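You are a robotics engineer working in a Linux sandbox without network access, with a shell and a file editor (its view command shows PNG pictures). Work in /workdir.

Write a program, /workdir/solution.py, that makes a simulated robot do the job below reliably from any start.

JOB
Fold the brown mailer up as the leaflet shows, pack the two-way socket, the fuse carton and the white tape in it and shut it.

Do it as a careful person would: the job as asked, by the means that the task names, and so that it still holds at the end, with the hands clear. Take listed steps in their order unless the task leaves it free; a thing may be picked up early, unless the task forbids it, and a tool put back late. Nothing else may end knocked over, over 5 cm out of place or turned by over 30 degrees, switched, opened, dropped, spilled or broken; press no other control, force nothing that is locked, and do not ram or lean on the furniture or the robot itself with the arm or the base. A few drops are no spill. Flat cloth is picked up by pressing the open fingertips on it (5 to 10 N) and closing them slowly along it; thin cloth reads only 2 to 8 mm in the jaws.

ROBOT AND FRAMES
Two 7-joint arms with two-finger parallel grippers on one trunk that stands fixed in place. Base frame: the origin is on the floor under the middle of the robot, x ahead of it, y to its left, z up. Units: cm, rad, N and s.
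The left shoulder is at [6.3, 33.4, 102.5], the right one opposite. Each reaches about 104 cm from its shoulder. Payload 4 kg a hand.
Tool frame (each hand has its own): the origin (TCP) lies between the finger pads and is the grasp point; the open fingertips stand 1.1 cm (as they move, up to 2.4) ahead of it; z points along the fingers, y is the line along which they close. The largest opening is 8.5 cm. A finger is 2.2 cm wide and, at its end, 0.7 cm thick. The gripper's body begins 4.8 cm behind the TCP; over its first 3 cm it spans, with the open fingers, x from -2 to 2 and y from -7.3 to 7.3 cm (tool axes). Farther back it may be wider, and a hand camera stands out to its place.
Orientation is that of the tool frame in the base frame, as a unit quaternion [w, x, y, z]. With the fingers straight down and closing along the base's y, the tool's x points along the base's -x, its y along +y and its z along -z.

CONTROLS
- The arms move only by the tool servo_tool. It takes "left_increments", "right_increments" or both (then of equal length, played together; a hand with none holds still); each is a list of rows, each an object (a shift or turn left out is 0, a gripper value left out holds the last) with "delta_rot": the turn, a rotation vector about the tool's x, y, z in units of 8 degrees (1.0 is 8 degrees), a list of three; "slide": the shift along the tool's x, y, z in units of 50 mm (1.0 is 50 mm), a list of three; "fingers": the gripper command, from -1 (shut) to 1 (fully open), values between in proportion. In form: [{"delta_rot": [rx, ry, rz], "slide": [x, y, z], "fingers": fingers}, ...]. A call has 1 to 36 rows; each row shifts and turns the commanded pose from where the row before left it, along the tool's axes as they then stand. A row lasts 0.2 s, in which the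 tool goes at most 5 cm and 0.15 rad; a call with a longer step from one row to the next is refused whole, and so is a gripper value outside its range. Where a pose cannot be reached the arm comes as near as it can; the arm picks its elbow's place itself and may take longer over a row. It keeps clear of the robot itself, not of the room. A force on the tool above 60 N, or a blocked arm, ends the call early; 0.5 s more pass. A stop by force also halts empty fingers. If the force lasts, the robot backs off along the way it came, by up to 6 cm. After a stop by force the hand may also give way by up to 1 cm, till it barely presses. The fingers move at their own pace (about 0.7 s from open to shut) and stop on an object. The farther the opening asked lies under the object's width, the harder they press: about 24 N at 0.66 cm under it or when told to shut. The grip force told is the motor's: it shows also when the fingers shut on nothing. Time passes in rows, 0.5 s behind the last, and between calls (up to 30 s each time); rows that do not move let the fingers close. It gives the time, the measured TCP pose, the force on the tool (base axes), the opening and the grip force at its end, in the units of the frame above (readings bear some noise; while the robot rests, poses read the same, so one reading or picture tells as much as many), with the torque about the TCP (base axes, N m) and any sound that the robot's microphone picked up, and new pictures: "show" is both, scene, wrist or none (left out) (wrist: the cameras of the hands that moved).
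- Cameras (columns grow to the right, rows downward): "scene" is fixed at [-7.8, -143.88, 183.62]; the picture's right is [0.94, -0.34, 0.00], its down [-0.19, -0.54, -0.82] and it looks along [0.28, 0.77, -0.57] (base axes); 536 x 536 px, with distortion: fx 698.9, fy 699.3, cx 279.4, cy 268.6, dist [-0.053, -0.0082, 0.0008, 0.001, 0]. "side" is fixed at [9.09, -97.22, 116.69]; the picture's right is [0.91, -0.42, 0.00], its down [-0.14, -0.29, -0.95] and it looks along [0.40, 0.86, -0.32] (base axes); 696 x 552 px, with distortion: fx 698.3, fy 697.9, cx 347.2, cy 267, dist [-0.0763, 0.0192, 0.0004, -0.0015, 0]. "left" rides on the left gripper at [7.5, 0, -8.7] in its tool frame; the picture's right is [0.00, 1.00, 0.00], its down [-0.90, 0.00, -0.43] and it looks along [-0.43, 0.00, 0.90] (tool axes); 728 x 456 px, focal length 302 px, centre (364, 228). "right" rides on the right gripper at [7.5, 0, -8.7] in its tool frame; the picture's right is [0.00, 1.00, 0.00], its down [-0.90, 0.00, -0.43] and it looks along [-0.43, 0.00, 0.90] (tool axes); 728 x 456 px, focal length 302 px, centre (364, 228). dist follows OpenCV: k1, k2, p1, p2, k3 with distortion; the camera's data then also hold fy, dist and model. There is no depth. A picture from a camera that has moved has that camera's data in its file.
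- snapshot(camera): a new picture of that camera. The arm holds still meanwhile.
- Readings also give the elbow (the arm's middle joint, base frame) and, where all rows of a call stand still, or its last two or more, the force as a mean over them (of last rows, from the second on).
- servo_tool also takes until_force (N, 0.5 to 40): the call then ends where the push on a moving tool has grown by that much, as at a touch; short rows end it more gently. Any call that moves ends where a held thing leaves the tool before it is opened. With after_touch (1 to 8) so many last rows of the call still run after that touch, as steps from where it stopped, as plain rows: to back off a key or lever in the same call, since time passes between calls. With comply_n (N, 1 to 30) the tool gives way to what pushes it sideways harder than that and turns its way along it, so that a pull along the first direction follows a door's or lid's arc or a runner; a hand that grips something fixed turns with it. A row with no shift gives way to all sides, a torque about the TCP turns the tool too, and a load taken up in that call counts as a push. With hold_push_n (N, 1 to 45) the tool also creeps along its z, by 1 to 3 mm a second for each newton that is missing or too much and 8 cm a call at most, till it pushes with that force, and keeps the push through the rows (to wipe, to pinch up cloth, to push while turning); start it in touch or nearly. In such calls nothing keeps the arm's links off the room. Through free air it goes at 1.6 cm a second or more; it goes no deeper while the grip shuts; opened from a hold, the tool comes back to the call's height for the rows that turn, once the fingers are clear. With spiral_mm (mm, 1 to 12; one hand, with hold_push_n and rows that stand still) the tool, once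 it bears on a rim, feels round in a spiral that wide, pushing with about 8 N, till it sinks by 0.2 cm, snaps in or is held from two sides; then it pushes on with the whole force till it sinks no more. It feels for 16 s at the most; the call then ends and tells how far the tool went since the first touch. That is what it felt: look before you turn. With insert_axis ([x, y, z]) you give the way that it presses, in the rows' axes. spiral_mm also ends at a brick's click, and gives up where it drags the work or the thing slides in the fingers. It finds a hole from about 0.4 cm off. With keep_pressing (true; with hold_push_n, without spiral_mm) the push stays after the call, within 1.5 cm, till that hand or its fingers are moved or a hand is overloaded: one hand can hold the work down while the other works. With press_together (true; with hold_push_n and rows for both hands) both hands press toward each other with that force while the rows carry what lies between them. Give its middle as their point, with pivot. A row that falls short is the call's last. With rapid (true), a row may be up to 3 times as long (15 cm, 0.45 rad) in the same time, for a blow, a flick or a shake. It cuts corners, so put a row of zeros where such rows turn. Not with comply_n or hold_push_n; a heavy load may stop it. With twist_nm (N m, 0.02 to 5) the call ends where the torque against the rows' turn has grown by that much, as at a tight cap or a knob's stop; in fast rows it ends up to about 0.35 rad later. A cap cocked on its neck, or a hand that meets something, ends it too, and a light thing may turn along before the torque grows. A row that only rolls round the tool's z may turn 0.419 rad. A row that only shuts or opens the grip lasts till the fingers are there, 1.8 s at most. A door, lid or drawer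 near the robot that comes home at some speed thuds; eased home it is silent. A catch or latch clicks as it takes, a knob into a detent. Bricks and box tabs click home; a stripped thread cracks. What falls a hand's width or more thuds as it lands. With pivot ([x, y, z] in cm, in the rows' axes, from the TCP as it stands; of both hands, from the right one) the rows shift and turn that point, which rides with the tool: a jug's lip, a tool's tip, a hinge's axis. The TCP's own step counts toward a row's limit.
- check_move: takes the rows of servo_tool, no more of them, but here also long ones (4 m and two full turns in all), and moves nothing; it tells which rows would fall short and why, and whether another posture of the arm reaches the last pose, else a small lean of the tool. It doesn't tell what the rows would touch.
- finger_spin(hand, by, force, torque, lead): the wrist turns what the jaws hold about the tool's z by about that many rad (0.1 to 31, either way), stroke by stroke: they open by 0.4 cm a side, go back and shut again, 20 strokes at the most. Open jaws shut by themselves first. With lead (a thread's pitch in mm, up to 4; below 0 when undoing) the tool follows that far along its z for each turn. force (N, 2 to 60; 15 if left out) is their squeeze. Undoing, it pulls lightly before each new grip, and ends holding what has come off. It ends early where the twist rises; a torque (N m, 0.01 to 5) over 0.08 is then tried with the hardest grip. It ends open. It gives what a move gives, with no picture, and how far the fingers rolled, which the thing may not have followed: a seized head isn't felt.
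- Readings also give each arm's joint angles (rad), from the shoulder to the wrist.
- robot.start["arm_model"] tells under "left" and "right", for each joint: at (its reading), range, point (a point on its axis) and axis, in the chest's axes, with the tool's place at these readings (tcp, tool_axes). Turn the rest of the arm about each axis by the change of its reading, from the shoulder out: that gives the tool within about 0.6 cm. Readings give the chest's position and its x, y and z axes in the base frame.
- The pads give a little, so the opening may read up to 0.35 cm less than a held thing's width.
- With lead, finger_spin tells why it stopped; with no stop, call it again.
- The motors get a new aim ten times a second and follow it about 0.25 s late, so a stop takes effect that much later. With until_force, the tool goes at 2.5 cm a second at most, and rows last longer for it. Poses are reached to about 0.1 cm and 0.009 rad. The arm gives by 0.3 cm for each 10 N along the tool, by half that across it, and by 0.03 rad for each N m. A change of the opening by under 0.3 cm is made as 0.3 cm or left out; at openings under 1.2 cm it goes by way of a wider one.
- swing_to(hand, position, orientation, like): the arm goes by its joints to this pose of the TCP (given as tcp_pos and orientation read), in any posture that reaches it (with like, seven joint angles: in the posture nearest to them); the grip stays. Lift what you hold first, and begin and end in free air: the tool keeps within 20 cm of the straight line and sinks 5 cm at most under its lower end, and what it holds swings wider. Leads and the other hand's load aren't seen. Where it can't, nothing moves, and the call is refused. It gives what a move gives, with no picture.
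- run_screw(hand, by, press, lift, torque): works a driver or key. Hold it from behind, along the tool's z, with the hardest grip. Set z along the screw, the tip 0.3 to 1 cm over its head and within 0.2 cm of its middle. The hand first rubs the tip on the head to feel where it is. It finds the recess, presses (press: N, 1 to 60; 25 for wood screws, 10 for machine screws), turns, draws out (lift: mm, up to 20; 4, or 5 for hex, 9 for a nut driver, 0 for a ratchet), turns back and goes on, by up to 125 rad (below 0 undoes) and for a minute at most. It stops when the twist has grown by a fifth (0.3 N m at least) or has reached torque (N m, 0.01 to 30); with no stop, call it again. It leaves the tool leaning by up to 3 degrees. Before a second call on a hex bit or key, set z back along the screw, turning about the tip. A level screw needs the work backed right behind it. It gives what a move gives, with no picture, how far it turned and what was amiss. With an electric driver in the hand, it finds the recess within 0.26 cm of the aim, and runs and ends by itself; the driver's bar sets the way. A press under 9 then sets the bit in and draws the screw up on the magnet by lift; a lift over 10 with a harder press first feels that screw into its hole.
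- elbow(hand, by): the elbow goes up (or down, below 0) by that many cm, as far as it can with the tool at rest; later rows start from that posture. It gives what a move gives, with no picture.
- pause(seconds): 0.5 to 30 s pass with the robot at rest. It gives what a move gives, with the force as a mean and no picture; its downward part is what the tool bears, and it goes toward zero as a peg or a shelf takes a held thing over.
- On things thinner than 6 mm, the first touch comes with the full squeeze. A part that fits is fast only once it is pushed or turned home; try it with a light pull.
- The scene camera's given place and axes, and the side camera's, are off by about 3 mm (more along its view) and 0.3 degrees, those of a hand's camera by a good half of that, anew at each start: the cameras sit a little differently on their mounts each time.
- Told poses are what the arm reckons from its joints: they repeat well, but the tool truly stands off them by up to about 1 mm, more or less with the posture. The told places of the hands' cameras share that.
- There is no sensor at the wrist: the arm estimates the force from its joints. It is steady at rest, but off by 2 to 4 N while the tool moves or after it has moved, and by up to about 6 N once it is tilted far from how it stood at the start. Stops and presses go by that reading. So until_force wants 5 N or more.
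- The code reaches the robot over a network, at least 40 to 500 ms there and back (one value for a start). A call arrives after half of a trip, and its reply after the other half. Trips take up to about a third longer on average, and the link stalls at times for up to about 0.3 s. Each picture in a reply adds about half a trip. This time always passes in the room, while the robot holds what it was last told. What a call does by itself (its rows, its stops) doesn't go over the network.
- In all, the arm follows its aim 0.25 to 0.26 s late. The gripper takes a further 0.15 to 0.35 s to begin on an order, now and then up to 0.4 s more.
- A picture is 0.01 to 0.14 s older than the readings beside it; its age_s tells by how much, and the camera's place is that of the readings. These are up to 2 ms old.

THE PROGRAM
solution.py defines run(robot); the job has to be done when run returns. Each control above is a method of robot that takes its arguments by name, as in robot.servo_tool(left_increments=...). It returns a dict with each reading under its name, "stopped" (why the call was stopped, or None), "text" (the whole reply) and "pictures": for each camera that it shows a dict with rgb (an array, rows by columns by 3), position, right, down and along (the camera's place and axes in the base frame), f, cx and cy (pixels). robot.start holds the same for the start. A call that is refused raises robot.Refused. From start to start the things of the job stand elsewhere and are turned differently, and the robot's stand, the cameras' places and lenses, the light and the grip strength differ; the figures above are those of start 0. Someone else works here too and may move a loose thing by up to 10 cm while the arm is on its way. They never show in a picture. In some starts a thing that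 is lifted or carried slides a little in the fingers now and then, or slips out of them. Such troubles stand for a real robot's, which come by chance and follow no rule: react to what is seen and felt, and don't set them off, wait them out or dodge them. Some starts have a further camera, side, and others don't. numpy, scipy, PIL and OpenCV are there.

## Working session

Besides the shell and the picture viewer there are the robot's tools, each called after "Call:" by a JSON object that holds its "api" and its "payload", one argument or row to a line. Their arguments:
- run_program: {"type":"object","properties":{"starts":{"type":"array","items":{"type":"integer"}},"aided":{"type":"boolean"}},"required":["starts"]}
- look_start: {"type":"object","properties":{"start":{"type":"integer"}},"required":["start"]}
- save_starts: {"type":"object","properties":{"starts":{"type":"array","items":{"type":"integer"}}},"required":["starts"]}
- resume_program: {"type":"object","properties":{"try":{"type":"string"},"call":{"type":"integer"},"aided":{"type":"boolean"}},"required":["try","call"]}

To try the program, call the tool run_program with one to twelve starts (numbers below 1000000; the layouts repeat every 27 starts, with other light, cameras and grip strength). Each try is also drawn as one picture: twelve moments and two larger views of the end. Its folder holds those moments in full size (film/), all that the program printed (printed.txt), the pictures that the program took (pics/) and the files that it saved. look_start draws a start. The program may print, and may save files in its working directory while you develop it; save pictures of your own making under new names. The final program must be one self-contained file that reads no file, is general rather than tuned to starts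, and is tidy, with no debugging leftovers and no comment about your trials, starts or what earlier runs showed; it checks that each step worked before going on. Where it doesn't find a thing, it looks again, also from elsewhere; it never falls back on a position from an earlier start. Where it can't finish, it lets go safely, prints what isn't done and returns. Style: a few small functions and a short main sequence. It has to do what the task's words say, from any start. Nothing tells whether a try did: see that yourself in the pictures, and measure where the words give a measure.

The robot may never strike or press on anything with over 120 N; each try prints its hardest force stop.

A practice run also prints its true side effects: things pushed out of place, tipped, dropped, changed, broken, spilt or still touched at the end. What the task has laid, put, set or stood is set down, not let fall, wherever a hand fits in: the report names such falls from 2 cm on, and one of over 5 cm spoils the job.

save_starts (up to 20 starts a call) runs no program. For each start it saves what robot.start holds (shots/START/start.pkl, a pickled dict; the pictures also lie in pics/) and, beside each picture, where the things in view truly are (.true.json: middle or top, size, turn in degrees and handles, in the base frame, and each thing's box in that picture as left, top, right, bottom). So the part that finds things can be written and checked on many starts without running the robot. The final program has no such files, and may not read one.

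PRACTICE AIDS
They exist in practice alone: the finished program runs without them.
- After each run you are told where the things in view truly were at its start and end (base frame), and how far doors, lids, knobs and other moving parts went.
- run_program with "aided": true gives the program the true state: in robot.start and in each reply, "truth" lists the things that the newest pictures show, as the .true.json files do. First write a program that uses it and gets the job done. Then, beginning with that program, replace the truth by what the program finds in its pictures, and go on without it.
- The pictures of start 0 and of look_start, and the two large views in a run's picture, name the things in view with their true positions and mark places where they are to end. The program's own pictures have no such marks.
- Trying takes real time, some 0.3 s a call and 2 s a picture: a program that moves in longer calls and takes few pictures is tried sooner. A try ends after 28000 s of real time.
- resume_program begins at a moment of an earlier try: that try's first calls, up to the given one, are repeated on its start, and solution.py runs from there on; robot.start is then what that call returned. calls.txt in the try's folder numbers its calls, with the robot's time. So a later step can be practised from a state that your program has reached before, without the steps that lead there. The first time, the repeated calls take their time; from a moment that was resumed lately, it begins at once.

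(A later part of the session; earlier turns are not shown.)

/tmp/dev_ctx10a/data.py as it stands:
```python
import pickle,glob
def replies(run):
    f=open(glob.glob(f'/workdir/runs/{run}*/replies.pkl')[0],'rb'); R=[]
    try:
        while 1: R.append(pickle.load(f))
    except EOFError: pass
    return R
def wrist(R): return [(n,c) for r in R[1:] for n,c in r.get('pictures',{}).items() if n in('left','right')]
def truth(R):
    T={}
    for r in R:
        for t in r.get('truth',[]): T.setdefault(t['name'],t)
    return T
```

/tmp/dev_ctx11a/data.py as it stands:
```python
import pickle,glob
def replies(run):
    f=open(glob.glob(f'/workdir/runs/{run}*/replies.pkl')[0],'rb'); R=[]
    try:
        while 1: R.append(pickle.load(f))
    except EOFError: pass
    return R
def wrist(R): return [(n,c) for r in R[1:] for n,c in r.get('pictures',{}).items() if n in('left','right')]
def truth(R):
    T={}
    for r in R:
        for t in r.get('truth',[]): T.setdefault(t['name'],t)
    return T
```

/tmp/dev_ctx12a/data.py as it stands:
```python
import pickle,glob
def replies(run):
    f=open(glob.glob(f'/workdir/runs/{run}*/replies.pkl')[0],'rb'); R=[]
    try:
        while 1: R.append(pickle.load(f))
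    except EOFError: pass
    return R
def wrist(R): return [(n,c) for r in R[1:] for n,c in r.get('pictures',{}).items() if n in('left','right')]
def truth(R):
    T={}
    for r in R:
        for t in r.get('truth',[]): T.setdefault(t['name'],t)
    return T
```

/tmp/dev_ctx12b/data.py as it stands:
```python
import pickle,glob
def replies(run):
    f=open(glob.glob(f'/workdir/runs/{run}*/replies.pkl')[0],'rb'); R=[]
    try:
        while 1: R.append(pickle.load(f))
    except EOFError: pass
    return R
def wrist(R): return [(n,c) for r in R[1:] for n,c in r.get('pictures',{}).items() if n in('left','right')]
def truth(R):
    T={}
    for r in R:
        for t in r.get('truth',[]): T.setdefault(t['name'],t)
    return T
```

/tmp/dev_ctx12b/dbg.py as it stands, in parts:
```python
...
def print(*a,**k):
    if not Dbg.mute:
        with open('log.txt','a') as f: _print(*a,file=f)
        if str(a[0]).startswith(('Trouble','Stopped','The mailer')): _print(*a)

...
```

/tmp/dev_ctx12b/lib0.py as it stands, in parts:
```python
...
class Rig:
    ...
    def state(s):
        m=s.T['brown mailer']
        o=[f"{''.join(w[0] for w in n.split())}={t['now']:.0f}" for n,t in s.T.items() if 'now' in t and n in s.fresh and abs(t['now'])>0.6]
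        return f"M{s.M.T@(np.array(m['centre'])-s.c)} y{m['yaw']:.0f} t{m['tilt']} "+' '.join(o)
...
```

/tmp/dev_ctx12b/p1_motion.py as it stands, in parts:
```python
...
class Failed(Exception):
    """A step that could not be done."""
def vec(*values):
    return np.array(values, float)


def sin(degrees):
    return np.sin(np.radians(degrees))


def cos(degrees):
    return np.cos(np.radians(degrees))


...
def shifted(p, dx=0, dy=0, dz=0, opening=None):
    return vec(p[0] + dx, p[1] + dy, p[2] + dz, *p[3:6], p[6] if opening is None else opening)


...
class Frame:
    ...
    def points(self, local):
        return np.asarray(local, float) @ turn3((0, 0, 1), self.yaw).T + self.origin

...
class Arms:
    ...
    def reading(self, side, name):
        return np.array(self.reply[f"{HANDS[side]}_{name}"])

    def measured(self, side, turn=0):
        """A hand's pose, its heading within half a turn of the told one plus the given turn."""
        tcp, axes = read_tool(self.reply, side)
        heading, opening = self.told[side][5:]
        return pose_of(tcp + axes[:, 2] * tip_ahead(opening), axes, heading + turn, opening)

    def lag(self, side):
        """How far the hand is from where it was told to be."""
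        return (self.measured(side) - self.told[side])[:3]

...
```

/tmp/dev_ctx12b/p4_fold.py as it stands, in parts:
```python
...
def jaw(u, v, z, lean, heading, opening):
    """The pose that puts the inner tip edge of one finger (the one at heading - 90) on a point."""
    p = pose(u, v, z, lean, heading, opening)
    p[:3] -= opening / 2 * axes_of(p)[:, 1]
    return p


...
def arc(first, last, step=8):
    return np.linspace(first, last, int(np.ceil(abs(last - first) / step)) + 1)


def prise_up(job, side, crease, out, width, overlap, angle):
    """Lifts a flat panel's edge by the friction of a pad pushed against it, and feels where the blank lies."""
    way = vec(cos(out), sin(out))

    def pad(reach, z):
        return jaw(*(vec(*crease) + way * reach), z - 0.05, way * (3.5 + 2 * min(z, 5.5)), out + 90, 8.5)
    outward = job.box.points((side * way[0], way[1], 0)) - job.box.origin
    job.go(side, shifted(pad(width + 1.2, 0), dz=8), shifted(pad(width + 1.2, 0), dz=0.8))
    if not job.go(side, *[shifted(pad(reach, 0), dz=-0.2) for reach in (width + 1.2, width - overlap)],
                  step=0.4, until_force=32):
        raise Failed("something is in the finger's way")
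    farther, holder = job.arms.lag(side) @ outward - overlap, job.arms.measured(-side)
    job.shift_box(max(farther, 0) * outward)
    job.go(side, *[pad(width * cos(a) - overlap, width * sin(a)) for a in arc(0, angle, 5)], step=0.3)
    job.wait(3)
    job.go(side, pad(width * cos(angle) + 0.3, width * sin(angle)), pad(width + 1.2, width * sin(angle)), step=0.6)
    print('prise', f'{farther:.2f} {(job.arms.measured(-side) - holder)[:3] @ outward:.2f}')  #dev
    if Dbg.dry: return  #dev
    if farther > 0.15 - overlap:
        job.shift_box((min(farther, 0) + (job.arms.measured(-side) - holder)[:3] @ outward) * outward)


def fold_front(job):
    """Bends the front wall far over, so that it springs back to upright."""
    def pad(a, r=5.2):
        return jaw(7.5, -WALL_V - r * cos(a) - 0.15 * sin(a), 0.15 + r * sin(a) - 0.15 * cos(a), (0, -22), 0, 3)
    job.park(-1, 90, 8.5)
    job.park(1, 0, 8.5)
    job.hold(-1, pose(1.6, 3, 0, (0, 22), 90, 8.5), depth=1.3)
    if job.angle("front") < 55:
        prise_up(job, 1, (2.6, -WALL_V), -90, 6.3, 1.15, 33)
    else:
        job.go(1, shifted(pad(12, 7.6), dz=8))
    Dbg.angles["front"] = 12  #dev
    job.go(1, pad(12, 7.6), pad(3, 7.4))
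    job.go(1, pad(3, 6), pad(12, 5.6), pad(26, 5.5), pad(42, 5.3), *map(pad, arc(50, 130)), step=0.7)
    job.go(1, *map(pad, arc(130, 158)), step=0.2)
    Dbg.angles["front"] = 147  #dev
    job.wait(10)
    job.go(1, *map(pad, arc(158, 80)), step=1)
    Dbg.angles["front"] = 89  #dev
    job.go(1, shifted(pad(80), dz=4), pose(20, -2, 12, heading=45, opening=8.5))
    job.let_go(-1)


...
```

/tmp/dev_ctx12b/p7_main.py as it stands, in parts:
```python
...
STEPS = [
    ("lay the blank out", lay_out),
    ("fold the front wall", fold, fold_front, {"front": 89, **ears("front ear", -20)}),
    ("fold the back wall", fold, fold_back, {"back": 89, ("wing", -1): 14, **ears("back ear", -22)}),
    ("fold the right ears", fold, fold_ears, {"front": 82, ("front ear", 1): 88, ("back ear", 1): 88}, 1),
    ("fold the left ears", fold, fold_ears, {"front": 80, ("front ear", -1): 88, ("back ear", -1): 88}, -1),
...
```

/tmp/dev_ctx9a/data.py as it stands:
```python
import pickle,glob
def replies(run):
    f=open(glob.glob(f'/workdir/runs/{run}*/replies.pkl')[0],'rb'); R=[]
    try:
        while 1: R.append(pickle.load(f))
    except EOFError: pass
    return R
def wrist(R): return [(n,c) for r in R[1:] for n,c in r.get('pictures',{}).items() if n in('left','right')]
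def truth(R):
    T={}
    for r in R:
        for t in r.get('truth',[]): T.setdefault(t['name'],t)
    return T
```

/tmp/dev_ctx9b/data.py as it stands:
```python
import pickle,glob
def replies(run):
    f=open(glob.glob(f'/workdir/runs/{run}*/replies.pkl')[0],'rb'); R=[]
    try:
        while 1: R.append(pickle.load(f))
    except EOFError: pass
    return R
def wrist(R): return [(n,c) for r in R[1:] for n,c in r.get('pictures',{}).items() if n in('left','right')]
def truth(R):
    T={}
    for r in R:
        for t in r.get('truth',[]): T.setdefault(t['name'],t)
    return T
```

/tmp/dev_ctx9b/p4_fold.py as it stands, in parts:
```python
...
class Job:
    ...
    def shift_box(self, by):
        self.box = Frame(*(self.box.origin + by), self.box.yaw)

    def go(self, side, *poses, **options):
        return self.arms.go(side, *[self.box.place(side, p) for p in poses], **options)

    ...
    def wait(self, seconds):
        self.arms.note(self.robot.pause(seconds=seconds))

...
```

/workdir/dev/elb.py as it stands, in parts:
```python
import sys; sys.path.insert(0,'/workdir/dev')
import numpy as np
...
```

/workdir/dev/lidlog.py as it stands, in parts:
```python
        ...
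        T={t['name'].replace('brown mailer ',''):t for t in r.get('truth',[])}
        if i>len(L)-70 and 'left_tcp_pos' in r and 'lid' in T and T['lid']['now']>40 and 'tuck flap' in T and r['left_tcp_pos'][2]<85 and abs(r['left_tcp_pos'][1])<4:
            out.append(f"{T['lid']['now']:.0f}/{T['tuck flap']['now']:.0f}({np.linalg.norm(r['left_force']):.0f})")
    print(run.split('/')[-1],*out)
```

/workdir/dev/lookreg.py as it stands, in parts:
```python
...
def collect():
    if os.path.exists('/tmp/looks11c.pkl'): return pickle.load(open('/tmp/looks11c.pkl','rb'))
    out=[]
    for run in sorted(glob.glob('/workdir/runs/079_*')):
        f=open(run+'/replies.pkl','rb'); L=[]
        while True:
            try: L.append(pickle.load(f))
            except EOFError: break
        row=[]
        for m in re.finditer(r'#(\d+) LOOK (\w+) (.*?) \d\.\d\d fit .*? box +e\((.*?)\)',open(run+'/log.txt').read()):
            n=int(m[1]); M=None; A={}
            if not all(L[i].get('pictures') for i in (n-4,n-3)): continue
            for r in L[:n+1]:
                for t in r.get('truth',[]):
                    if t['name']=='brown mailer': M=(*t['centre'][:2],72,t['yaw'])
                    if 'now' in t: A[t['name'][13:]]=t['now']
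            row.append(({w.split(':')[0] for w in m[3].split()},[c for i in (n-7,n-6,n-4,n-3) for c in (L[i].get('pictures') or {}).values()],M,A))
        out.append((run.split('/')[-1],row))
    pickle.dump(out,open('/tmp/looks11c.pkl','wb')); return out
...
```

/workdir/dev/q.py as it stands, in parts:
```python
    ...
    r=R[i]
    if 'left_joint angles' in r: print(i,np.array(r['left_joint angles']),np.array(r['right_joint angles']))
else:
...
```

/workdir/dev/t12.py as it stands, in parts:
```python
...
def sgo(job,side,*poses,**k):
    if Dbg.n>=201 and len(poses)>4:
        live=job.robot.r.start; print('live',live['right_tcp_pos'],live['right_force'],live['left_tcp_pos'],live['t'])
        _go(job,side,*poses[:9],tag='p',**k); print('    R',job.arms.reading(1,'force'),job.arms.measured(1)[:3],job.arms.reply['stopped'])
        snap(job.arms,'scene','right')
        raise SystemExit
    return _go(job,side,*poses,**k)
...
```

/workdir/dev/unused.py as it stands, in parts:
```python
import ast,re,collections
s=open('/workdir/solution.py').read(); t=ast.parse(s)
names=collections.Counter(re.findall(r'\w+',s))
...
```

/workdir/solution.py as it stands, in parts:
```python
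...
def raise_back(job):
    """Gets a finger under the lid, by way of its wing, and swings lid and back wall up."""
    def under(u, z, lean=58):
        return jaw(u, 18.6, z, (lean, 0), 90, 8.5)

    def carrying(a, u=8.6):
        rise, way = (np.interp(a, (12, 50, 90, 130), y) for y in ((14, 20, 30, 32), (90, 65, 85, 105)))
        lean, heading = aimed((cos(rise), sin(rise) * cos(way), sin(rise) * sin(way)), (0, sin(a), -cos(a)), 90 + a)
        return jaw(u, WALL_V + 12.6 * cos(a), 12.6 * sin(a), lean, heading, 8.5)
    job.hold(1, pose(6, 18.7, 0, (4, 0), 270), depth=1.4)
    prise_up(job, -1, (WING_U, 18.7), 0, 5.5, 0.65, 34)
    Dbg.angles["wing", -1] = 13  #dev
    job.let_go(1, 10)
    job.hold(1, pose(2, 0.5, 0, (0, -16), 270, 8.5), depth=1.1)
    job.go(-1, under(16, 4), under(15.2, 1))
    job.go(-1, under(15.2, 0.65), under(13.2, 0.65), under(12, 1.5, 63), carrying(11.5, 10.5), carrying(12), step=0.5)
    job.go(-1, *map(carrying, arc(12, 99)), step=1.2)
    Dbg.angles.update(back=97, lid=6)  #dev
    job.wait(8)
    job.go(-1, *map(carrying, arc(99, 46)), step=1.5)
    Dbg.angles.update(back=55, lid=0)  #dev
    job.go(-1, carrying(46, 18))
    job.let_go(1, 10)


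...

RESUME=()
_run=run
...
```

Call:
{"api": "run_program", "payload": {
  "starts": [171],
  "aided": true
}}

```text
start 171: the program ran to its end; ended at 315 s after 149 calls; force stops 0; side effects: none; picture: runs/082_start171/film.png
truly, at the start (base frame, cm): brown mailer middle [50.7, 4.1, 72.1], turned -56.0 degrees; two-way socket middle [45.3, -21.3, 73.0], turned -160.0 degrees; brown mailer inside top [51.1, 4.3, 72.3], turned -56.0 degrees; fuse carton middle [55.9, -26.1, 72.9], turned 22.0 degrees; white tape middle [64.0, 32.6, 72.9], turned 168.0 degrees; brown mailer left lid wing middle [59.2, 23.0, 72.1], turned to 0.0 degrees (shut 90.0, open 0.0); brown mailer right front ear middle [50.2, -10.7, 72.1], turned to -0.0 degrees (shut 90.0, open 0.0); brown mailer left back ear middle [51.3, 18.9, 72.1], turned to 0.0 degrees (shut 90.0, open 0.0); brown mailer right inner wall middle [61.8, -12.5, 72.1], turned to 0.0 degrees (shut 90.0, open 0.0); brown mailer right wall top middle [59.9, -9.6, 72.1], turned to 0.0 degrees (shut 90.0, open 0.0); brown mailer right outer wall middle [58.0, -6.7, 72.1], turned to -0.0 degrees (shut 90.0, open 0.0); brown mailer lid middle [65.3, 13.8, 72.1], turned to -0.0 degrees (shut 90.0, open 0.0); brown mailer tuck flap middle [72.1, 18.4, 72.1], turned to -0.0 degrees (shut 90.0, open 0.0); brown mailer back wall middle [58.1, 9.0, 72.1], turned to -0.0 degrees (shut 90.0, open 0.0); brown mailer left wall top middle [41.6, 17.8, 72.1], turned to 0.0 degrees (shut 90.0, open 0.0); brown mailer left outer wall middle [43.5, 14.9, 72.1], turned to -0.0 degrees (shut 90.0, open 0.0)
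truly, at the end (base frame, cm): brown mailer middle [46.0, -0.3, 72.1], turned -87.0 degrees; two-way socket middle [65.7, -23.2, 73.0], turned -160.0 degrees; brown mailer inside top [46.4, -0.3, 72.3], turned -87.0 degrees; fuse carton middle [56.2, -31.2, 72.9], turned 22.0 degrees; white tape middle [64.1, 37.3, 72.9], turned 168.0 degrees; brown mailer front wall middle [40.2, -0.7, 75.3], turned to 87.9 degrees (shut 90.0, open 0.0); brown mailer left back ear middle [53.9, 12.1, 72.2], turned to 0.1 degrees (shut 90.0, open 0.0); brown mailer back wall middle [54.8, 0.2, 72.2], turned to 0.0 degrees (shut 90.0, open 0.0); brown mailer right front ear middle [40.3, -12.6, 75.1], turned to -15.1 degrees (shut 90.0, open 0.0); brown mailer left lid wing middle [62.8, 11.7, 72.2], turned to -0.0 degrees (shut 90.0, open 0.0); brown mailer right outer wall middle [46.7, -13.3, 72.2], turned to 0.0 degrees (shut 90.0, open 0.0); brown mailer left inner wall middle [44.8, 19.6, 72.2], turned to -0.0 degrees (shut 90.0, open 0.0); brown mailer left wall top middle [45.0, 16.1, 72.2], turned to 0.0 degrees (shut 90.0, open 0.0); brown mailer right back ear middle [55.3, -11.8, 72.2], turned to 0.1 degrees (shut 90.0, open 0.0); brown mailer left outer wall middle [45.2, 12.7, 72.2], turned to 0.0 degrees (shut 90.0, open 0.0); brown mailer left front ear middle [38.9, 11.2, 75.1], turned to -15.1 degrees (shut 90.0, open 0.0)
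truly, parts that move: brown mailer left lid wing turns from 90 (shut) to 0 (open) degrees: 0 at the start, 0 to 0 on the way, -0 at the end; brown mailer right front ear turns from 90 (shut) to 0 (open) degrees: -0 at the start, -31.8 to 0.1 on the way, -15.1 at the end; brown mailer left back ear turns from 90 (shut) to 0 (open) degrees: 0 at the start, 0 to 0.1 on the way, 0.1 at the end; brown mailer right inner wall turns from 90 (shut) to 0 (open) degrees: 0 at the start, 0 to 0 on the way, -0 at the end; brown mailer right wall top turns from 90 (shut) to 0 (open) degrees: 0 at the start, 0 to 0 on the way, -0 at the end; brown mailer right outer wall turns from 90 (shut) to 0 (open) degrees: -0 at the start, -0 to 0.4 on the way, 0 at the end; brown mailer lid turns from 90 (shut) to 0 (open) degrees: -0 at the start, -0.1 to -0 on the way, -0 at the end; brown mailer tuck flap turns from 90 (shut) to 0 (open) degrees: -0 at the start, -0 to 0.1 on the way, 0.1 at the end
```

```bash
cd /workdir; cut -c1-200 runs/082_start171/log.txt | tail -32; grep -h "^prise" runs/08*_start1*/log.txt runs/079*/log.txt runs/076*/log.txt| paste - - - - | head -20; python3 - <<'E'
import sys; sys.path.insert(0,'/workdir/dev')
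from data import *
R=replies('082_start171')
for i in range(129,141):
    r=R[i]; print(i,r['left_tcp_pos'],r['left_force'],r['left_joint angles'],r['left_elbow'],r['right_force'],r.get('stopped'))
E
```

```text
#12 read_scene (50.8,4.2,-56) e(0.10,0.05,-0.2) edge 32 two-(45.2,-20.9,200) fuse(55.9,-25.6,22) whit(64.2,32.6,-10)
#12 find_spot 1 [ 66. -23.]
#19 pick right two-way socket True w=3.68
#34 read_scene (50.8,4.2,-56) e(0.10,0.15,-0.4) edge 32 two-(65.6,-22.7,200) fuse(55.9,-25.6,22) whit(64.3,32.6,-10)
#34 find_spot 1 [ 56. -31.]
#41 pick right fuse carton True w=4.00
#56 read_scene (50.8,4.1,-56) e(0.10,0.00,0.0) edge 32 two-(65.6,-22.7,200) fuse(56.1,-30.7,22) whit(64.2,32.6,-10)
#56 find_spot -1 [64. 37.]
#63 pick left white tape True w=4.67
#78 read_scene (50.8,4.2,-56) e(0.10,0.05,-0.2) edge 32 two-(65.6,-22.7,200) fuse(56.1,-30.7,22) whit(64.4,37.3,-10)
#86 slide_blank (50.8,4.1,-56)(45.1,-0.0,-90)(45.1,-0.0,-90)
#98 read_scene (45.4,-0.1,-88) e(0.00,0.05,0.8) edge 32 two-(65.6,-22.7,200) fuse(56.1,-30.7,22) whit(64.3,37.3,-10)
prise -0.23 -0.25
#125 LOOK ok lid:0 front:89 rfe:-15 lfe:-16 0.97 fit  e(0.13,0.27,0.6) box  e(-0.12,0.27,-1.2) M(0.0,0.0) y0 fw=88 lfe=-15 rfe=-15
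#131  r e(0.01,0.04,1.29) F(4,-6,24) M(0.2,-0.0)
#132  r e(-0.22,0.40,1.30) F(-2,2,20)
#134  l e(-0.22,0.07,0.20) F(-6,2,4)
#135  l e(-0.04,-0.03,0.08) F(-1,2,1) M(0.2,-0.1)
#137  l e(0.01,-0.03,0.15) F(0,2,0) M(0.3,-0.1)
prise -0.43 0.00
#140  r e(0.06,0.02,0.98) F(6,-4,25)
#141  r e(-0.28,0.24,0.99) F(2,0,21)
snap M(0.3,-0.1) y-1 fw=88 lfe=-15 rfe=-15
prise -0.30 -0.14	prise -0.17 -0.01	prise -0.33 -0.09	prise -0.35 -0.02
prise -0.10 -0.19	prise -0.31 -0.01	prise -0.32 -0.09	prise -0.31 -0.11
prise -0.23 -0.11	prise -0.08 -0.09	prise -0.22 -0.09	prise -0.29 -0.04
prise -0.25 -0.18	prise -0.14 -0.07	prise -0.41 -0.03	prise -0.31 -0.05
prise -0.23 -0.25	prise -0.43 0.00	prise -0.36 -0.15	prise -0.23 -0.01
prise -0.10 -0.23	prise -0.10 -0.01	prise -0.30 -0.05	prise -0.34 -0.08
prise -0.22 -0.29	prise -0.29 -0.01	prise -0.31 -0.05	prise -0.27 -0.06
prise -0.38 -0.18	prise -0.09 -0.09	prise -0.34 -0.09	prise -0.20 -0.07
prise -0.39 -0.12	prise -0.15 -0.01	prise -0.40 -0.05	prise -0.28 -0.00
prise -0.10 -0.21	prise 0.04 -0.02	prise -0.33 -0.07	prise -0.27 -0.03
prise -0.08 -0.26	prise -0.22 -0.01	prise -0.14 -0.05	prise -0.27 -0.11
prise -0.23 -0.28	prise -0.19 -0.02	prise -0.28 -0.04	prise -0.38 -0.02
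prise -0.20 -0.15	prise -0.13 -0.01	prise -0.29 -0.05	prise -0.26 -0.05
prise -0.14 -0.17	prise -0.31 -0.01	prise -0.25 -0.04	prise -0.36 -0.03
prise -0.12 -0.18	prise -0.20 0.00	prise -0.47 -0.03	prise -0.24 -0.01
prise -0.16 -0.23	prise -0.10 -0.02	prise -0.30 -0.12	prise -0.34 -0.08
129 [41.42, 26.77, 85.13] [1.8, 0.2, 1.2] [-0.01, 0.428, -0.234, 2.07, 0.15, 0.658, -0.38] [23.3, 33.72, 140.81] [-2.4, -1.5, 1.1] None
130 [41.43, 26.75, 85.14] [1.6, 0.2, 1.8] [-0.01, 0.426, -0.234, 2.07, 0.15, 0.658, -0.382] [23.3, 33.72, 140.81] [-1.1, 0.0, 3.8] None
131 [41.39, 26.75, 85.16] [1.7, 0.3, 1.8] [-0.01, 0.428, -0.234, 2.07, 0.15, 0.658, -0.382] [23.3, 33.72, 140.81] [-5.7, -4.3, 24.4] None
132 [41.41, 26.76, 85.15] [1.7, 0.3, 1.8] [-0.01, 0.428, -0.234, 2.07, 0.15, 0.658, -0.382] [23.3, 33.72, 140.81] [1.6, 2.3, 20.1] None
133 [64.1, 12.29, 74.22] [2.6, 0.3, 2.7] [0.216, 1.044, -0.204, 1.19, 0.157, 0.901, -0.476] [41.6, 25.81, 123.79] [1.6, 2.1, 20.4] None
134 [64.26, 10.71, 73.31] [1.7, 5.8, 4.4] [0.251, 1.07, -0.194, 1.157, 0.157, 0.906, -0.501] [41.8, 24.4, 122.8] [2.1, 2.3, 20.2] None
135 [64.22, 9.77, 76.91] [2.3, 1.0, 0.8] [0.171, 1.007, -0.272, 1.203, 0.098, 0.885, -0.435] [41.1, 27.51, 125.1] [1.7, 2.2, 20.5] None
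136 [64.2, 9.73, 76.91] [2.5, 1.0, 0.7] [0.173, 1.007, -0.272, 1.203, 0.098, 0.887, -0.435] [41.1, 27.51, 125.1] [1.7, 2.1, 20.3] None
137 [64.04, 12.5, 76.98] [1.9, -0.2, 0.4] [0.11, 0.993, -0.304, 1.246, 0.126, 0.869, -0.412] [41.0, 29.71, 125.6] [1.5, 1.8, 20.4] None
138 [64.06, 12.5, 76.91] [2.1, 0.3, 0.7] [0.11, 0.993, -0.302, 1.246, 0.126, 0.869, -0.414] [41.0, 29.71, 125.6] [1.1, -1.1, 1.6] None
139 [64.06, 12.51, 76.93] [1.9, 0.4, 0.5] [0.11, 0.993, -0.302, 1.246, 0.126, 0.869, -0.412] [41.0, 29.71, 125.6] [-0.4, -0.9, 1.5] None
140 [64.03, 12.5, 76.95] [2.0, 0.5, 0.5] [0.11, 0.993, -0.302, 1.246, 0.126, 0.869, -0.412] [41.0, 29.71, 125.6] [-3.2, -6.5, 24.8] None
```

```bash
cd /workdir; cat > /tmp/pr.py <<'E'
import sys,glob,re; sys.path.insert(0,'/workdir/dev')
from data import *
import numpy as np
rows=[]
for d in sorted(glob.glob('/workdir/runs/0[5-8]*')):
    run=d.split('/')[-1]
    try: L=open(d+'/log.txt').read(); src=open(d+'/solution.py').read()
    except FileNotFoundError: continue
    if '5.5, 0.65, 34)' not in src or 'RESUME=()' not in src: continue
    P=re.findall(r'prise (\S+) (\S+)',L)
    if len(P)<2: continue
    try: R=replies(run)
    except Exception: continue
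    m=re.search(r'#(\d+) LOOK',L); n=int(m[1])
    W=[(i,t['now']) for i,r in enumerate(R[n:n+45],n) for t in r.get('truth',[]) if t['name'].endswith('left lid wing')]
    F=max((r['left_force'][1] for r in R[n+5:n+12] if 'left_force' in r),default=0)
    m2=re.search(r'LOOK (\w+) lid:\S+ back:(\S+) lw:(\S+)',L)
    rows.append((float(P[1][0]),run,round(F),m2 and m2.groups(),[p[0] for p in P[:1]+P[2:]]))
for r in sorted(rows): print(*r)
E
python3 /tmp/pr.py | awk 'NR<=14 || NR%5==0'; python3 /tmp/pr.py | tail -4;  python3 /tmp/pr.py | wc -l
```

```text
-0.48 055_start14 2 ('BAD', '-11', '12') ['-0.52', '-0.14', '-0.41', '-0.12', '-0.54']
-0.43 082_start171 6 None ['-0.23']
-0.37 056_start35 6 ('BAD', '0', '1') ['-0.31', '-0.23', '-0.09', '-0.15']
-0.31 076_start111 5 ('ok', '89', '14') ['-0.14', '-0.25', '-0.36']
-0.31 080_start1083 6 ('ok', '89', '14') ['-0.10', '-0.32', '-0.31']
-0.3 063_start24 6 ('BAD', '0', '5') ['-0.16', '-0.43', '-0.25', '-0.37']
-0.29 058_start21 5 ('ok', '89', '14') ['-0.37', '-0.25', '-0.38']
-0.29 073_start11 1 ('ok', '89', '14') ['-0.04', '-0.25', '-0.32']
-0.29 079_start1082 5 ('ok', '89', '14') ['-0.22', '-0.31', '-0.27']
-0.27 056_start32 5 ('ok', '89', '14') ['-0.24', '-0.11', '-0.23']
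-0.24 056_start33 7 ('ok', '89', '14') ['-0.27', '-0.22', '-0.05', '-0.14', '-0.18']
-0.24 063_start31 6 ('ok', '89', '14') ['-0.27', '-0.28', '-0.29']
-0.23 056_start29 4 ('ok', '89', '14') ['-0.31', '-0.02', '-0.04']
-0.23 079_start1080 5 ('ok', '91', '14') ['-0.36']
-0.22 058_start38 4 ('ok', '89', '14') ['-0.15', '-0.19', '-0.35']
-0.17 058_start37 8 ('ok', '89', '14') ['-0.19', '-0.28', '-0.30']
-0.15 079_start1097 9 ('ok', '89', '14') ['-0.39', '-0.40', '-0.28']
-0.11 058_start36 6 ('ok', '89', '14') ['-0.19', '-0.20']
-0.09 079_start1089 6 ('ok', '89', '14') ['-0.38', '-0.34', '-0.20']
-0.03 063_start23 9 ('ok', '89', '14') ['-0.13', '-0.42', '-0.27']
0.03 063_start40 9 ('ok', '89', '14') ['-0.37', '-0.37', '-0.04']
0.16 063_start26 10 ('ok', '89', '14') ['-0.31', '-0.36', '-0.12']
0.19 074_start10 10 ('ok', '89', '14') ['-0.18', '-0.44', '-0.18']
0.23 055_start1 12 ('ok', '89', '14') ['-0.17', '0.14', '-0.13']
0.36 055_start16 14 ('ok', '89', '14') ['-0.52', '-0.05', '-0.12']
1.11 056_start21 6 None ['1.55']
54
```

```bash
cd /workdir; cat > /tmp/e2.py <<'E'
import sys; sys.path.insert(0,'/tmp')
from sub import sub
s=open('/workdir/dev/p4_fold.py').read()
a=s.index('def prise_up'); b=s.index('def fold_front')
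new='''FIRM_GIVE = 0.48


def prise_up(job, side, crease, out, width, overlap, angle):
    """Lifts a flat panel's edge by the friction of a pad pushed against it, and feels where the blank lies."""
    def pad(reach, z):
        return jaw(*(vec(*crease) + way * reach), z - 0.05, way * (3.5 + 2 * min(z, 5.5)), out + 90, 8.5)

    def push_to(reach):
        if not job.go(side, shifted(pad(reach, 0), dz=-0.2), step=0.4, until_force=32):
            raise Failed("something is in the finger's way")
        return job.arms.lag(side) @ outward
    way = vec(cos(out), sin(out))
    outward = job.box.points((side * way[0], way[1], 0)) - job.box.origin
    job.go(side, shifted(pad(width + 1.2, 0), dz=8), shifted(pad(width + 1.2, 0), dz=0.8))
    push_to(width + 1.2)
    for deeper in (0, 0.25, 0.5, 0.75, 1):
        give = push_to(width - overlap - deeper)
        print('prise', deeper, f'{give:.2f}', job.arms.reading(side, "force") @ outward)  #dev
        if give > FIRM_GIVE:
            job.shift_box((max(give - overlap, 0) - deeper) * outward)
            break
    holder = job.arms.measured(-side)
    job.go(side, *[pad(width * cos(a) - overlap, width * sin(a)) for a in arc(0, angle, 5)], step=0.3)
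    job.wait(3)
    job.go(side, pad(width * cos(angle) + 0.3, width * sin(angle)), pad(width + 1.2, width * sin(angle)), step=0.6)
    print('prised', f'{(job.arms.measured(-side) - holder)[:3] @ outward:.2f}', state())  #dev
    if give > FIRM_GIVE:
        job.shift_box((min(give - overlap, 0) + (job.arms.measured(-side) - holder)[:3] @ outward) * outward)


'''
open('/workdir/dev/p4_fold.py','w').write(s[:a]+new+s[b:])
E
python3 /tmp/e2.py; cat > dev/x171.py <<'E'

del STEPS[3:]
E
dev/all x171.py
```

```text
(no output)
```

Call:
{"api": "run_program", "payload": {
  "starts": [171,1083],
  "aided": true
}}

```text
start 171: the program ran to its end; ended at 379 s after 170 calls; force stops 0; side effects: none; picture: runs/083_start171/film.png
truly, at the start (base frame, cm): brown mailer middle [50.7, 4.1, 72.1], turned -56.0 degrees; two-way socket middle [45.3, -21.3, 73.0], turned -160.0 degrees; brown mailer inside top [51.1, 4.3, 72.3], turned -56.0 degrees; fuse carton middle [55.9, -26.1, 72.9], turned 22.0 degrees; white tape middle [64.0, 32.6, 72.9], turned 168.0 degrees; brown mailer left lid wing middle [59.2, 23.0, 72.1], turned to 0.0 degrees (shut 90.0, open 0.0); brown mailer right front ear middle [50.2, -10.7, 72.1], turned to -0.0 degrees (shut 90.0, open 0.0); brown mailer left back ear middle [51.3, 18.9, 72.1], turned to 0.0 degrees (shut 90.0, open 0.0); brown mailer right inner wall middle [61.8, -12.5, 72.1], turned to 0.0 degrees (shut 90.0, open 0.0); brown mailer right wall top middle [59.9, -9.6, 72.1], turned to 0.0 degrees (shut 90.0, open 0.0); brown mailer right outer wall middle [58.0, -6.7, 72.1], turned to -0.0 degrees (shut 90.0, open 0.0); brown mailer lid middle [65.3, 13.8, 72.1], turned to -0.0 degrees (shut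 90.0, open 0.0); brown mailer tuck flap middle [72.1, 18.4, 72.1], turned to -0.0 degrees (shut 90.0, open 0.0); brown mailer back wall middle [58.1, 9.0, 72.1], turned to -0.0 degrees (shut 90.0, open 0.0); brown mailer left wall top middle [41.6, 17.8, 72.1], turned to 0.0 degrees (shut 90.0, open 0.0); brown mailer left outer wall middle [43.5, 14.9, 72.1], turned to -0.0 degrees (shut 90.0, open 0.0)
truly, at the end (base frame, cm): brown mailer middle [45.8, -0.3, 72.2], turned -88.0 degrees; two-way socket middle [65.7, -23.2, 73.0], turned -160.0 degrees; brown mailer inside top [46.2, -0.3, 72.3], turned -88.0 degrees; fuse carton middle [56.1, -31.2, 72.9], turned 22.0 degrees; white tape middle [64.0, 37.2, 72.9], turned 169.0 degrees; brown mailer left lid wing middle [50.4, 10.8, 84.0], turned to 15.0 degrees (shut 90.0, open 0.0); brown mailer right lid wing middle [51.8, -11.1, 84.0], turned to 0.1 degrees (shut 90.0, open 0.0); brown mailer left inner wall middle [45.0, 19.6, 72.2], turned to -0.0 degrees (shut 90.0, open 0.0); brown mailer right inner wall middle [46.5, -20.2, 72.2], turned to 0.6 degrees (shut 90.0, open 0.0); brown mailer left wall top middle [45.1, 16.2, 72.2], turned to -0.0 degrees (shut 90.0, open 0.0); brown mailer right wall top middle [46.4, -16.8, 72.2], turned to -0.6 degrees (shut 90.0, open 0.0); brown mailer left front ear middle [38.5, 11.3, 75.1], turned to -21.3 degrees (shut 90.0, open 0.0); brown mailer right front ear middle [39.4, -12.4, 75.1], turned to -21.3 degrees (shut 90.0, open 0.0); brown mailer left back ear middle [51.8, 11.8, 75.2], turned to -19.9 degrees (shut 90.0, open 0.0); brown mailer right back ear middle [52.7, -11.9, 75.2], turned to -19.9 degrees (shut 90.0, open 0.0); brown mailer left outer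 wall middle [45.3, 12.7, 72.2], turned to 0.0 degrees (shut 90.0, open 0.0)
truly, parts that move: brown mailer left lid wing turns from 90 (shut) to 0 (open) degrees: 0 at the start, 0 to 35.6 on the way, 15 at the end; brown mailer right front ear turns from 90 (shut) to 0 (open) degrees: -0 at the start, -42.6 to 0.1 on the way, -21.3 at the end; brown mailer left back ear turns from 90 (shut) to 0 (open) degrees: 0 at the start, -41.2 to 0.2 on the way, -19.9 at the end; brown mailer right inner wall turns from 90 (shut) to 0 (open) degrees: 0 at the start, 0 to 0.6 on the way, 0.6 at the end; brown mailer right wall top turns from 90 (shut) to 0 (open) degrees: 0 at the start, -0.6 to 0 on the way, -0.6 at the end; brown mailer right outer wall turns from 90 (shut) to 0 (open) degrees: -0 at the start, -0.1 to 0.4 on the way, 0.1 at the end; brown mailer lid turns from 90 (shut) to 0 (open) degrees: -0 at the start, -2.3 to 7.6 on the way, -0.2 at the end; brown mailer tuck flap turns from 90 (shut) to 0 (open) degrees: -0 at the start, -0 to 0.1 on the way, 0.1 at the end
The mailer is folded, packed and shut.

start 1083: the program ran to its end; ended at 456 s after 170 calls; force stops 0; side effects: none; picture: runs/083_start1083/film.png
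truly, at the start (base frame, cm): brown mailer middle [35.0, 2.4, 72.1], turned -129.0 degrees; two-way socket middle [58.2, -20.3, 73.0], turned 62.0 degrees; brown mailer inside top [35.3, 2.2, 72.3], turned -129.0 degrees; fuse carton middle [49.1, -17.7, 73.2], turned 134.0 degrees; white tape middle [54.9, 27.8, 72.9], turned -141.0 degrees; brown mailer left inner wall middle [47.5, 17.9, 72.2], turned to -0.0 degrees (shut 90.0, open 0.0); brown mailer left wall top middle [45.4, 15.3, 72.2], turned to -0.0 degrees (shut 90.0, open 0.0); brown mailer left outer wall middle [43.2, 12.5, 72.2], turned to -0.0 degrees (shut 90.0, open 0.0); brown mailer right lid wing middle [41.6, -17.1, 72.1], turned to 0.0 degrees (shut 90.0, open 0.0); brown mailer left back ear middle [49.3, 6.3, 72.2], turned to 0.0 degrees (shut 90.0, open 0.0); brown mailer tuck flap middle [55.0, -13.8, 72.1], turned to 0.0 degrees (shut 90.0, open 0.0); brown mailer left front ear middle [35.8, 17.2, 72.2], turned to -0.0 degrees (shut 90.0, open 0.0); brown mailer left lid wing middle [55.5, 0.0, 72.1], turned to 0.0 degrees (shut 90.0, open 0.0); brown mailer lid middle [48.5, -8.5, 72.1], turned to -0.0 degrees (shut 90.0, open 0.0); brown mailer right back ear middle [34.2, -12.3, 72.1], turned to 0.0 degrees (shut 90.0, open 0.0); brown mailer back wall middle [41.8, -3.1, 72.1], turned to -0.0 degrees (shut 90.0, open 0.0)
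truly, at the end (base frame, cm): brown mailer middle [37.2, -0.2, 72.2], turned -90.0 degrees; two-way socket middle [58.7, -23.3, 73.0], turned 62.0 degrees; brown mailer inside top [37.6, -0.2, 72.3], turned -90.0 degrees; fuse carton middle [71.6, 27.9, 72.9], turned 134.0 degrees; white tape middle [55.2, 37.2, 72.9], turned -142.0 degrees; brown mailer left lid wing middle [41.8, 10.7, 84.0], turned to 14.3 degrees (shut 90.0, open 0.0); brown mailer right lid wing middle [42.5, -11.2, 84.0], turned to 0.2 degrees (shut 90.0, open 0.0); brown mailer left inner wall middle [37.1, 19.7, 72.2], turned to -0.0 degrees (shut 90.0, open 0.0); brown mailer right inner wall middle [37.3, -20.1, 72.2], turned to 0.7 degrees (shut 90.0, open 0.0); brown mailer left wall top middle [37.1, 16.3, 72.2], turned to -0.0 degrees (shut 90.0, open 0.0); brown mailer right wall top middle [37.3, -16.7, 72.2], turned to -0.7 degrees (shut 90.0, open 0.0); brown mailer left front ear middle [30.0, 11.5, 75.0], turned to -23.8 degrees (shut 90.0, open 0.0); brown mailer right front ear middle [30.1, -12.1, 75.0], turned to -23.8 degrees (shut 90.0, open 0.0); brown mailer right back ear middle [43.9, -12.0, 75.2], turned to -24.9 degrees (shut 90.0, open 0.0); brown mailer left back ear middle [43.7, 11.6, 75.2], turned to -24.9 degrees (shut 90.0, open 0.0); brown mailer left outer wall middle [37.1, 12.8, 72.2], turned to 0.0 degrees (shut 90.0, open 0.0)
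truly, parts that move: brown mailer left inner wall turns from 90 (shut) to 0 (open) degrees: -0 at the start, -0 to -0 on the way, -0 at the end; brown mailer left wall top turns from 90 (shut) to 0 (open) degrees: -0 at the start, -0 to -0 on the way, -0 at the end; brown mailer left outer wall turns from 90 (shut) to 0 (open) degrees: -0 at the start, -0 to 0.3 on the way, 0 at the end; brown mailer right lid wing turns from 90 (shut) to 0 (open) degrees: 0 at the start, 0 to 0.3 on the way, 0.2 at the end; brown mailer left back ear turns from 90 (shut) to 0 (open) degrees: 0 at the start, -48.6 to 0.1 on the way, -24.9 at the end; brown mailer tuck flap turns from 90 (shut) to 0 (open) degrees: 0 at the start, 0 to 0.1 on the way, 0.1 at the end; brown mailer left front ear turns from 90 (shut) to 0 (open) degrees: -0 at the start, -46 to -0 on the way, -23.8 at the end; brown mailer left lid wing turns from 90 (shut) to 0 (open) degrees: 0 at the start, 0 to 35.2 on the way, 14.3 at the end
The mailer is folded, packed and shut.
```

```bash
cd /workdir; grep -hE "^prise|LOOK|Trouble" runs/083_*/log.txt | cut -c1-200
```

```text
prise 0 0.96 14.096085352818822
prised -0.20 M(0.0,0.0) y0 fw=13
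#126 LOOK ok lid:-1 front:91 rfe:-24 lfe:-24 0.98 fit  e(-0.01,0.10,0.0) box  e(0.09,0.40,-1.6) M(0.0,0.0) y0 fw=90 lfe=-24 rfe=-24
prise 0 0.37 7.309359618504028
prise 0.25 0.60 10.11242364622938
prised -0.02 M(0.1,0.0) y0 lwing=15
#170 LOOK ok lid:1 back:91 lw:14 rbe:-26 lbe:-24 0.97 fit  e(-0.10,0.07,0.6) box  e(0.10,-0.13,1.0) M(0.2,-0.1) y-1 lbe=-25 lfe=-24 lwing=14 rbe=-25 rfe=-24
prise 0 0.94 14.740755128835284
prised -0.30 M(0.0,0.0) y0 fw=8
#126 LOOK ok lid:0 front:90 rfe:-21 lfe:-21 0.97 fit  e(0.16,0.16,0.4) box  e(-0.04,0.16,-0.8) M(0.0,0.0) y0 fw=90 lfe=-21 rfe=-21
prise 0 0.28 5.419799388831162
prise 0.25 0.52 7.638807441913251
prised -0.02 M(0.2,-0.2) y-0 lwing=16
#170 LOOK ok lid:2 back:89 lw:14 rbe:-20 lbe:-22 0.95 fit  e(-0.03,0.21,0.4) box  e(0.27,-0.04,0.4) M(0.3,-0.3) y-0 lbe=-20 lfe=-21 lwing=15 rbe=-20 rfe=-21
```

```bash
cd /workdir; python3 dev/ends.py 081 | cut -c1-110; for n in 162 165 173; do echo $n; ls runs/081_start$n/pics/*.png | sed 's/.*\///; s/.png//; s/_right/r/; s/_left/l/' | tr '\n' ' '; echo; done; cat dev/ends.py
```

```text
081_start162 561 1521.1 s swing_to | The mailer is folded, packed and shut.
081_start163 523 1354.4 s swing_to | The mailer is folded, packed and shut.
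081_start164 541 1411.9 s swing_to | The mailer is folded, packed and shut.
081_start165 634 1622.0 s swing_to | The mailer is folded, packed and shut.
081_start166 502 1312.4 s swing_to | The mailer is folded, packed and shut.
081_start167 530 1437.1 s swing_to | The mailer is folded, packed and shut.
081_start168 502 1568.7 s swing_to | The mailer is folded, packed and shut.
081_start169 531 1445.0 s swing_to | The mailer is folded, packed and shut.
081_start170 524 1570.2 s swing_to | The mailer is folded, packed and shut.
081_start171 253 662.9 s servo_tool | Stopped: the card does not stay as it should. Not done: fold the back wa
081_start172 525 1538.1 s swing_to | The mailer is folded, packed and shut.
081_start173 596 1602.7 s swing_to | The mailer is folded, packed and shut.
162
000l 000r 000_scene 000_side 007r 008l 010r 011l 019r 034r 035l 037r 039l 046l 061r 062l 064r 065l 072r 073l 085r 086l 088r 089l 123r 124l 156r 157l 205r 206l 234r 235l 263r 264l 290r 291l 344r 345l 387r 388l 407r 408l 410r 411l 417r 423r 433r 438r 439l 441r 442l 449r 455r 466r 471r 472l 474r 475l 482l 489l 496l 501r 502l 504r 505l 526r 527l 529r 530l 551r 552l 554r 555l 576r 577l 579r 580l 611r 612l 614r 615l 
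165
000l 000r 000_scene 000_side 007r 008l 010r 011l 019r 034r 035l 037r 038l 046l 062r 063l 065r 066l 074l 089r 090l 092r 093l 099r 100l 112r 113l 115r 116l 149r 150l 198r 199l 228r 229l 257r 258l 284r 285l 328r 329l 370r 371l 390r 391l 393r 394l 402r 408r 410r 416r 421r 423r 425r 429r 430l 432r 433l 440r 441l 443r 444l 451r 458r 462r 464r 466r 469r 470l 472r 473l 480r 481l 483r 484l 492r 498r 507r 512r 513l 515r 516l 524l 530l 540l 545r 546l 548r 550l 557l 563l 570l 575r 576l 578r 579l 600r 601l 603r 604l 625r 626l 628r 629l 650r 651l 653r 654l 685r 686l 688r 689l 
173
000l 000r 000_scene 000_side 007r 008l 010r 011l 019r 034r 035l 038r 039l 047r 062r 063l 065r 066l 074l 089r 090l 092r 093l 099r 100l 112r 113l 116r 117l 149r 150l 198r 199l 227r 228l 256r 257l 283r 284l 326r 327l 370r 371l 390r 391l 393r 394l 401r 407r 418r 423r 424l 426r 427l 434r 441r 446r 448r 450r 453r 454l 456r 457l 464r 465l 467r 468l 476r 482r 485r 491r 500r 506r 507l 509r 510l 517l 523l 530l 536r 537l 539r 540l 561r 562l 564r 565l 586r 587l 589r 590l 611r 612l 614r 615l 645r 646l 648r 649l 
import sys,glob,cv2,numpy as np,re
ims=[]
for d in sorted(glob.glob(f'/workdir/runs/{sys.argv[1]}_start*'),key=lambda d:int(d.split('start')[-1])):
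    row=[]
    for h in('left','right'):
        f=sorted(glob.glob(d+f'/pics/*_{h}.png'),key=lambda f:int(f.split('/')[-1].split('_')[0]))[-1]
        row.append(cv2.imread(f)[40:290,234:494])
    im=np.hstack(row).copy(); cv2.putText(im,d.split('start')[-1],(3,18),0,.6,(0,255,255),2); ims.append(im)
    t=open(d+'/printed.txt').read().strip().splitlines(); c=open(d+'/calls.txt').read().strip().splitlines()
    print(d.split('/')[-1],c[-1],'|',' / '.join(l[:110] for l in t))
while len(ims)%3: ims.append(0*ims[0])
cv2.imwrite('/tmp/e.png',np.vstack([np.hstack(ims[i:i+3]) for i in range(0,len(ims),3)]))
```

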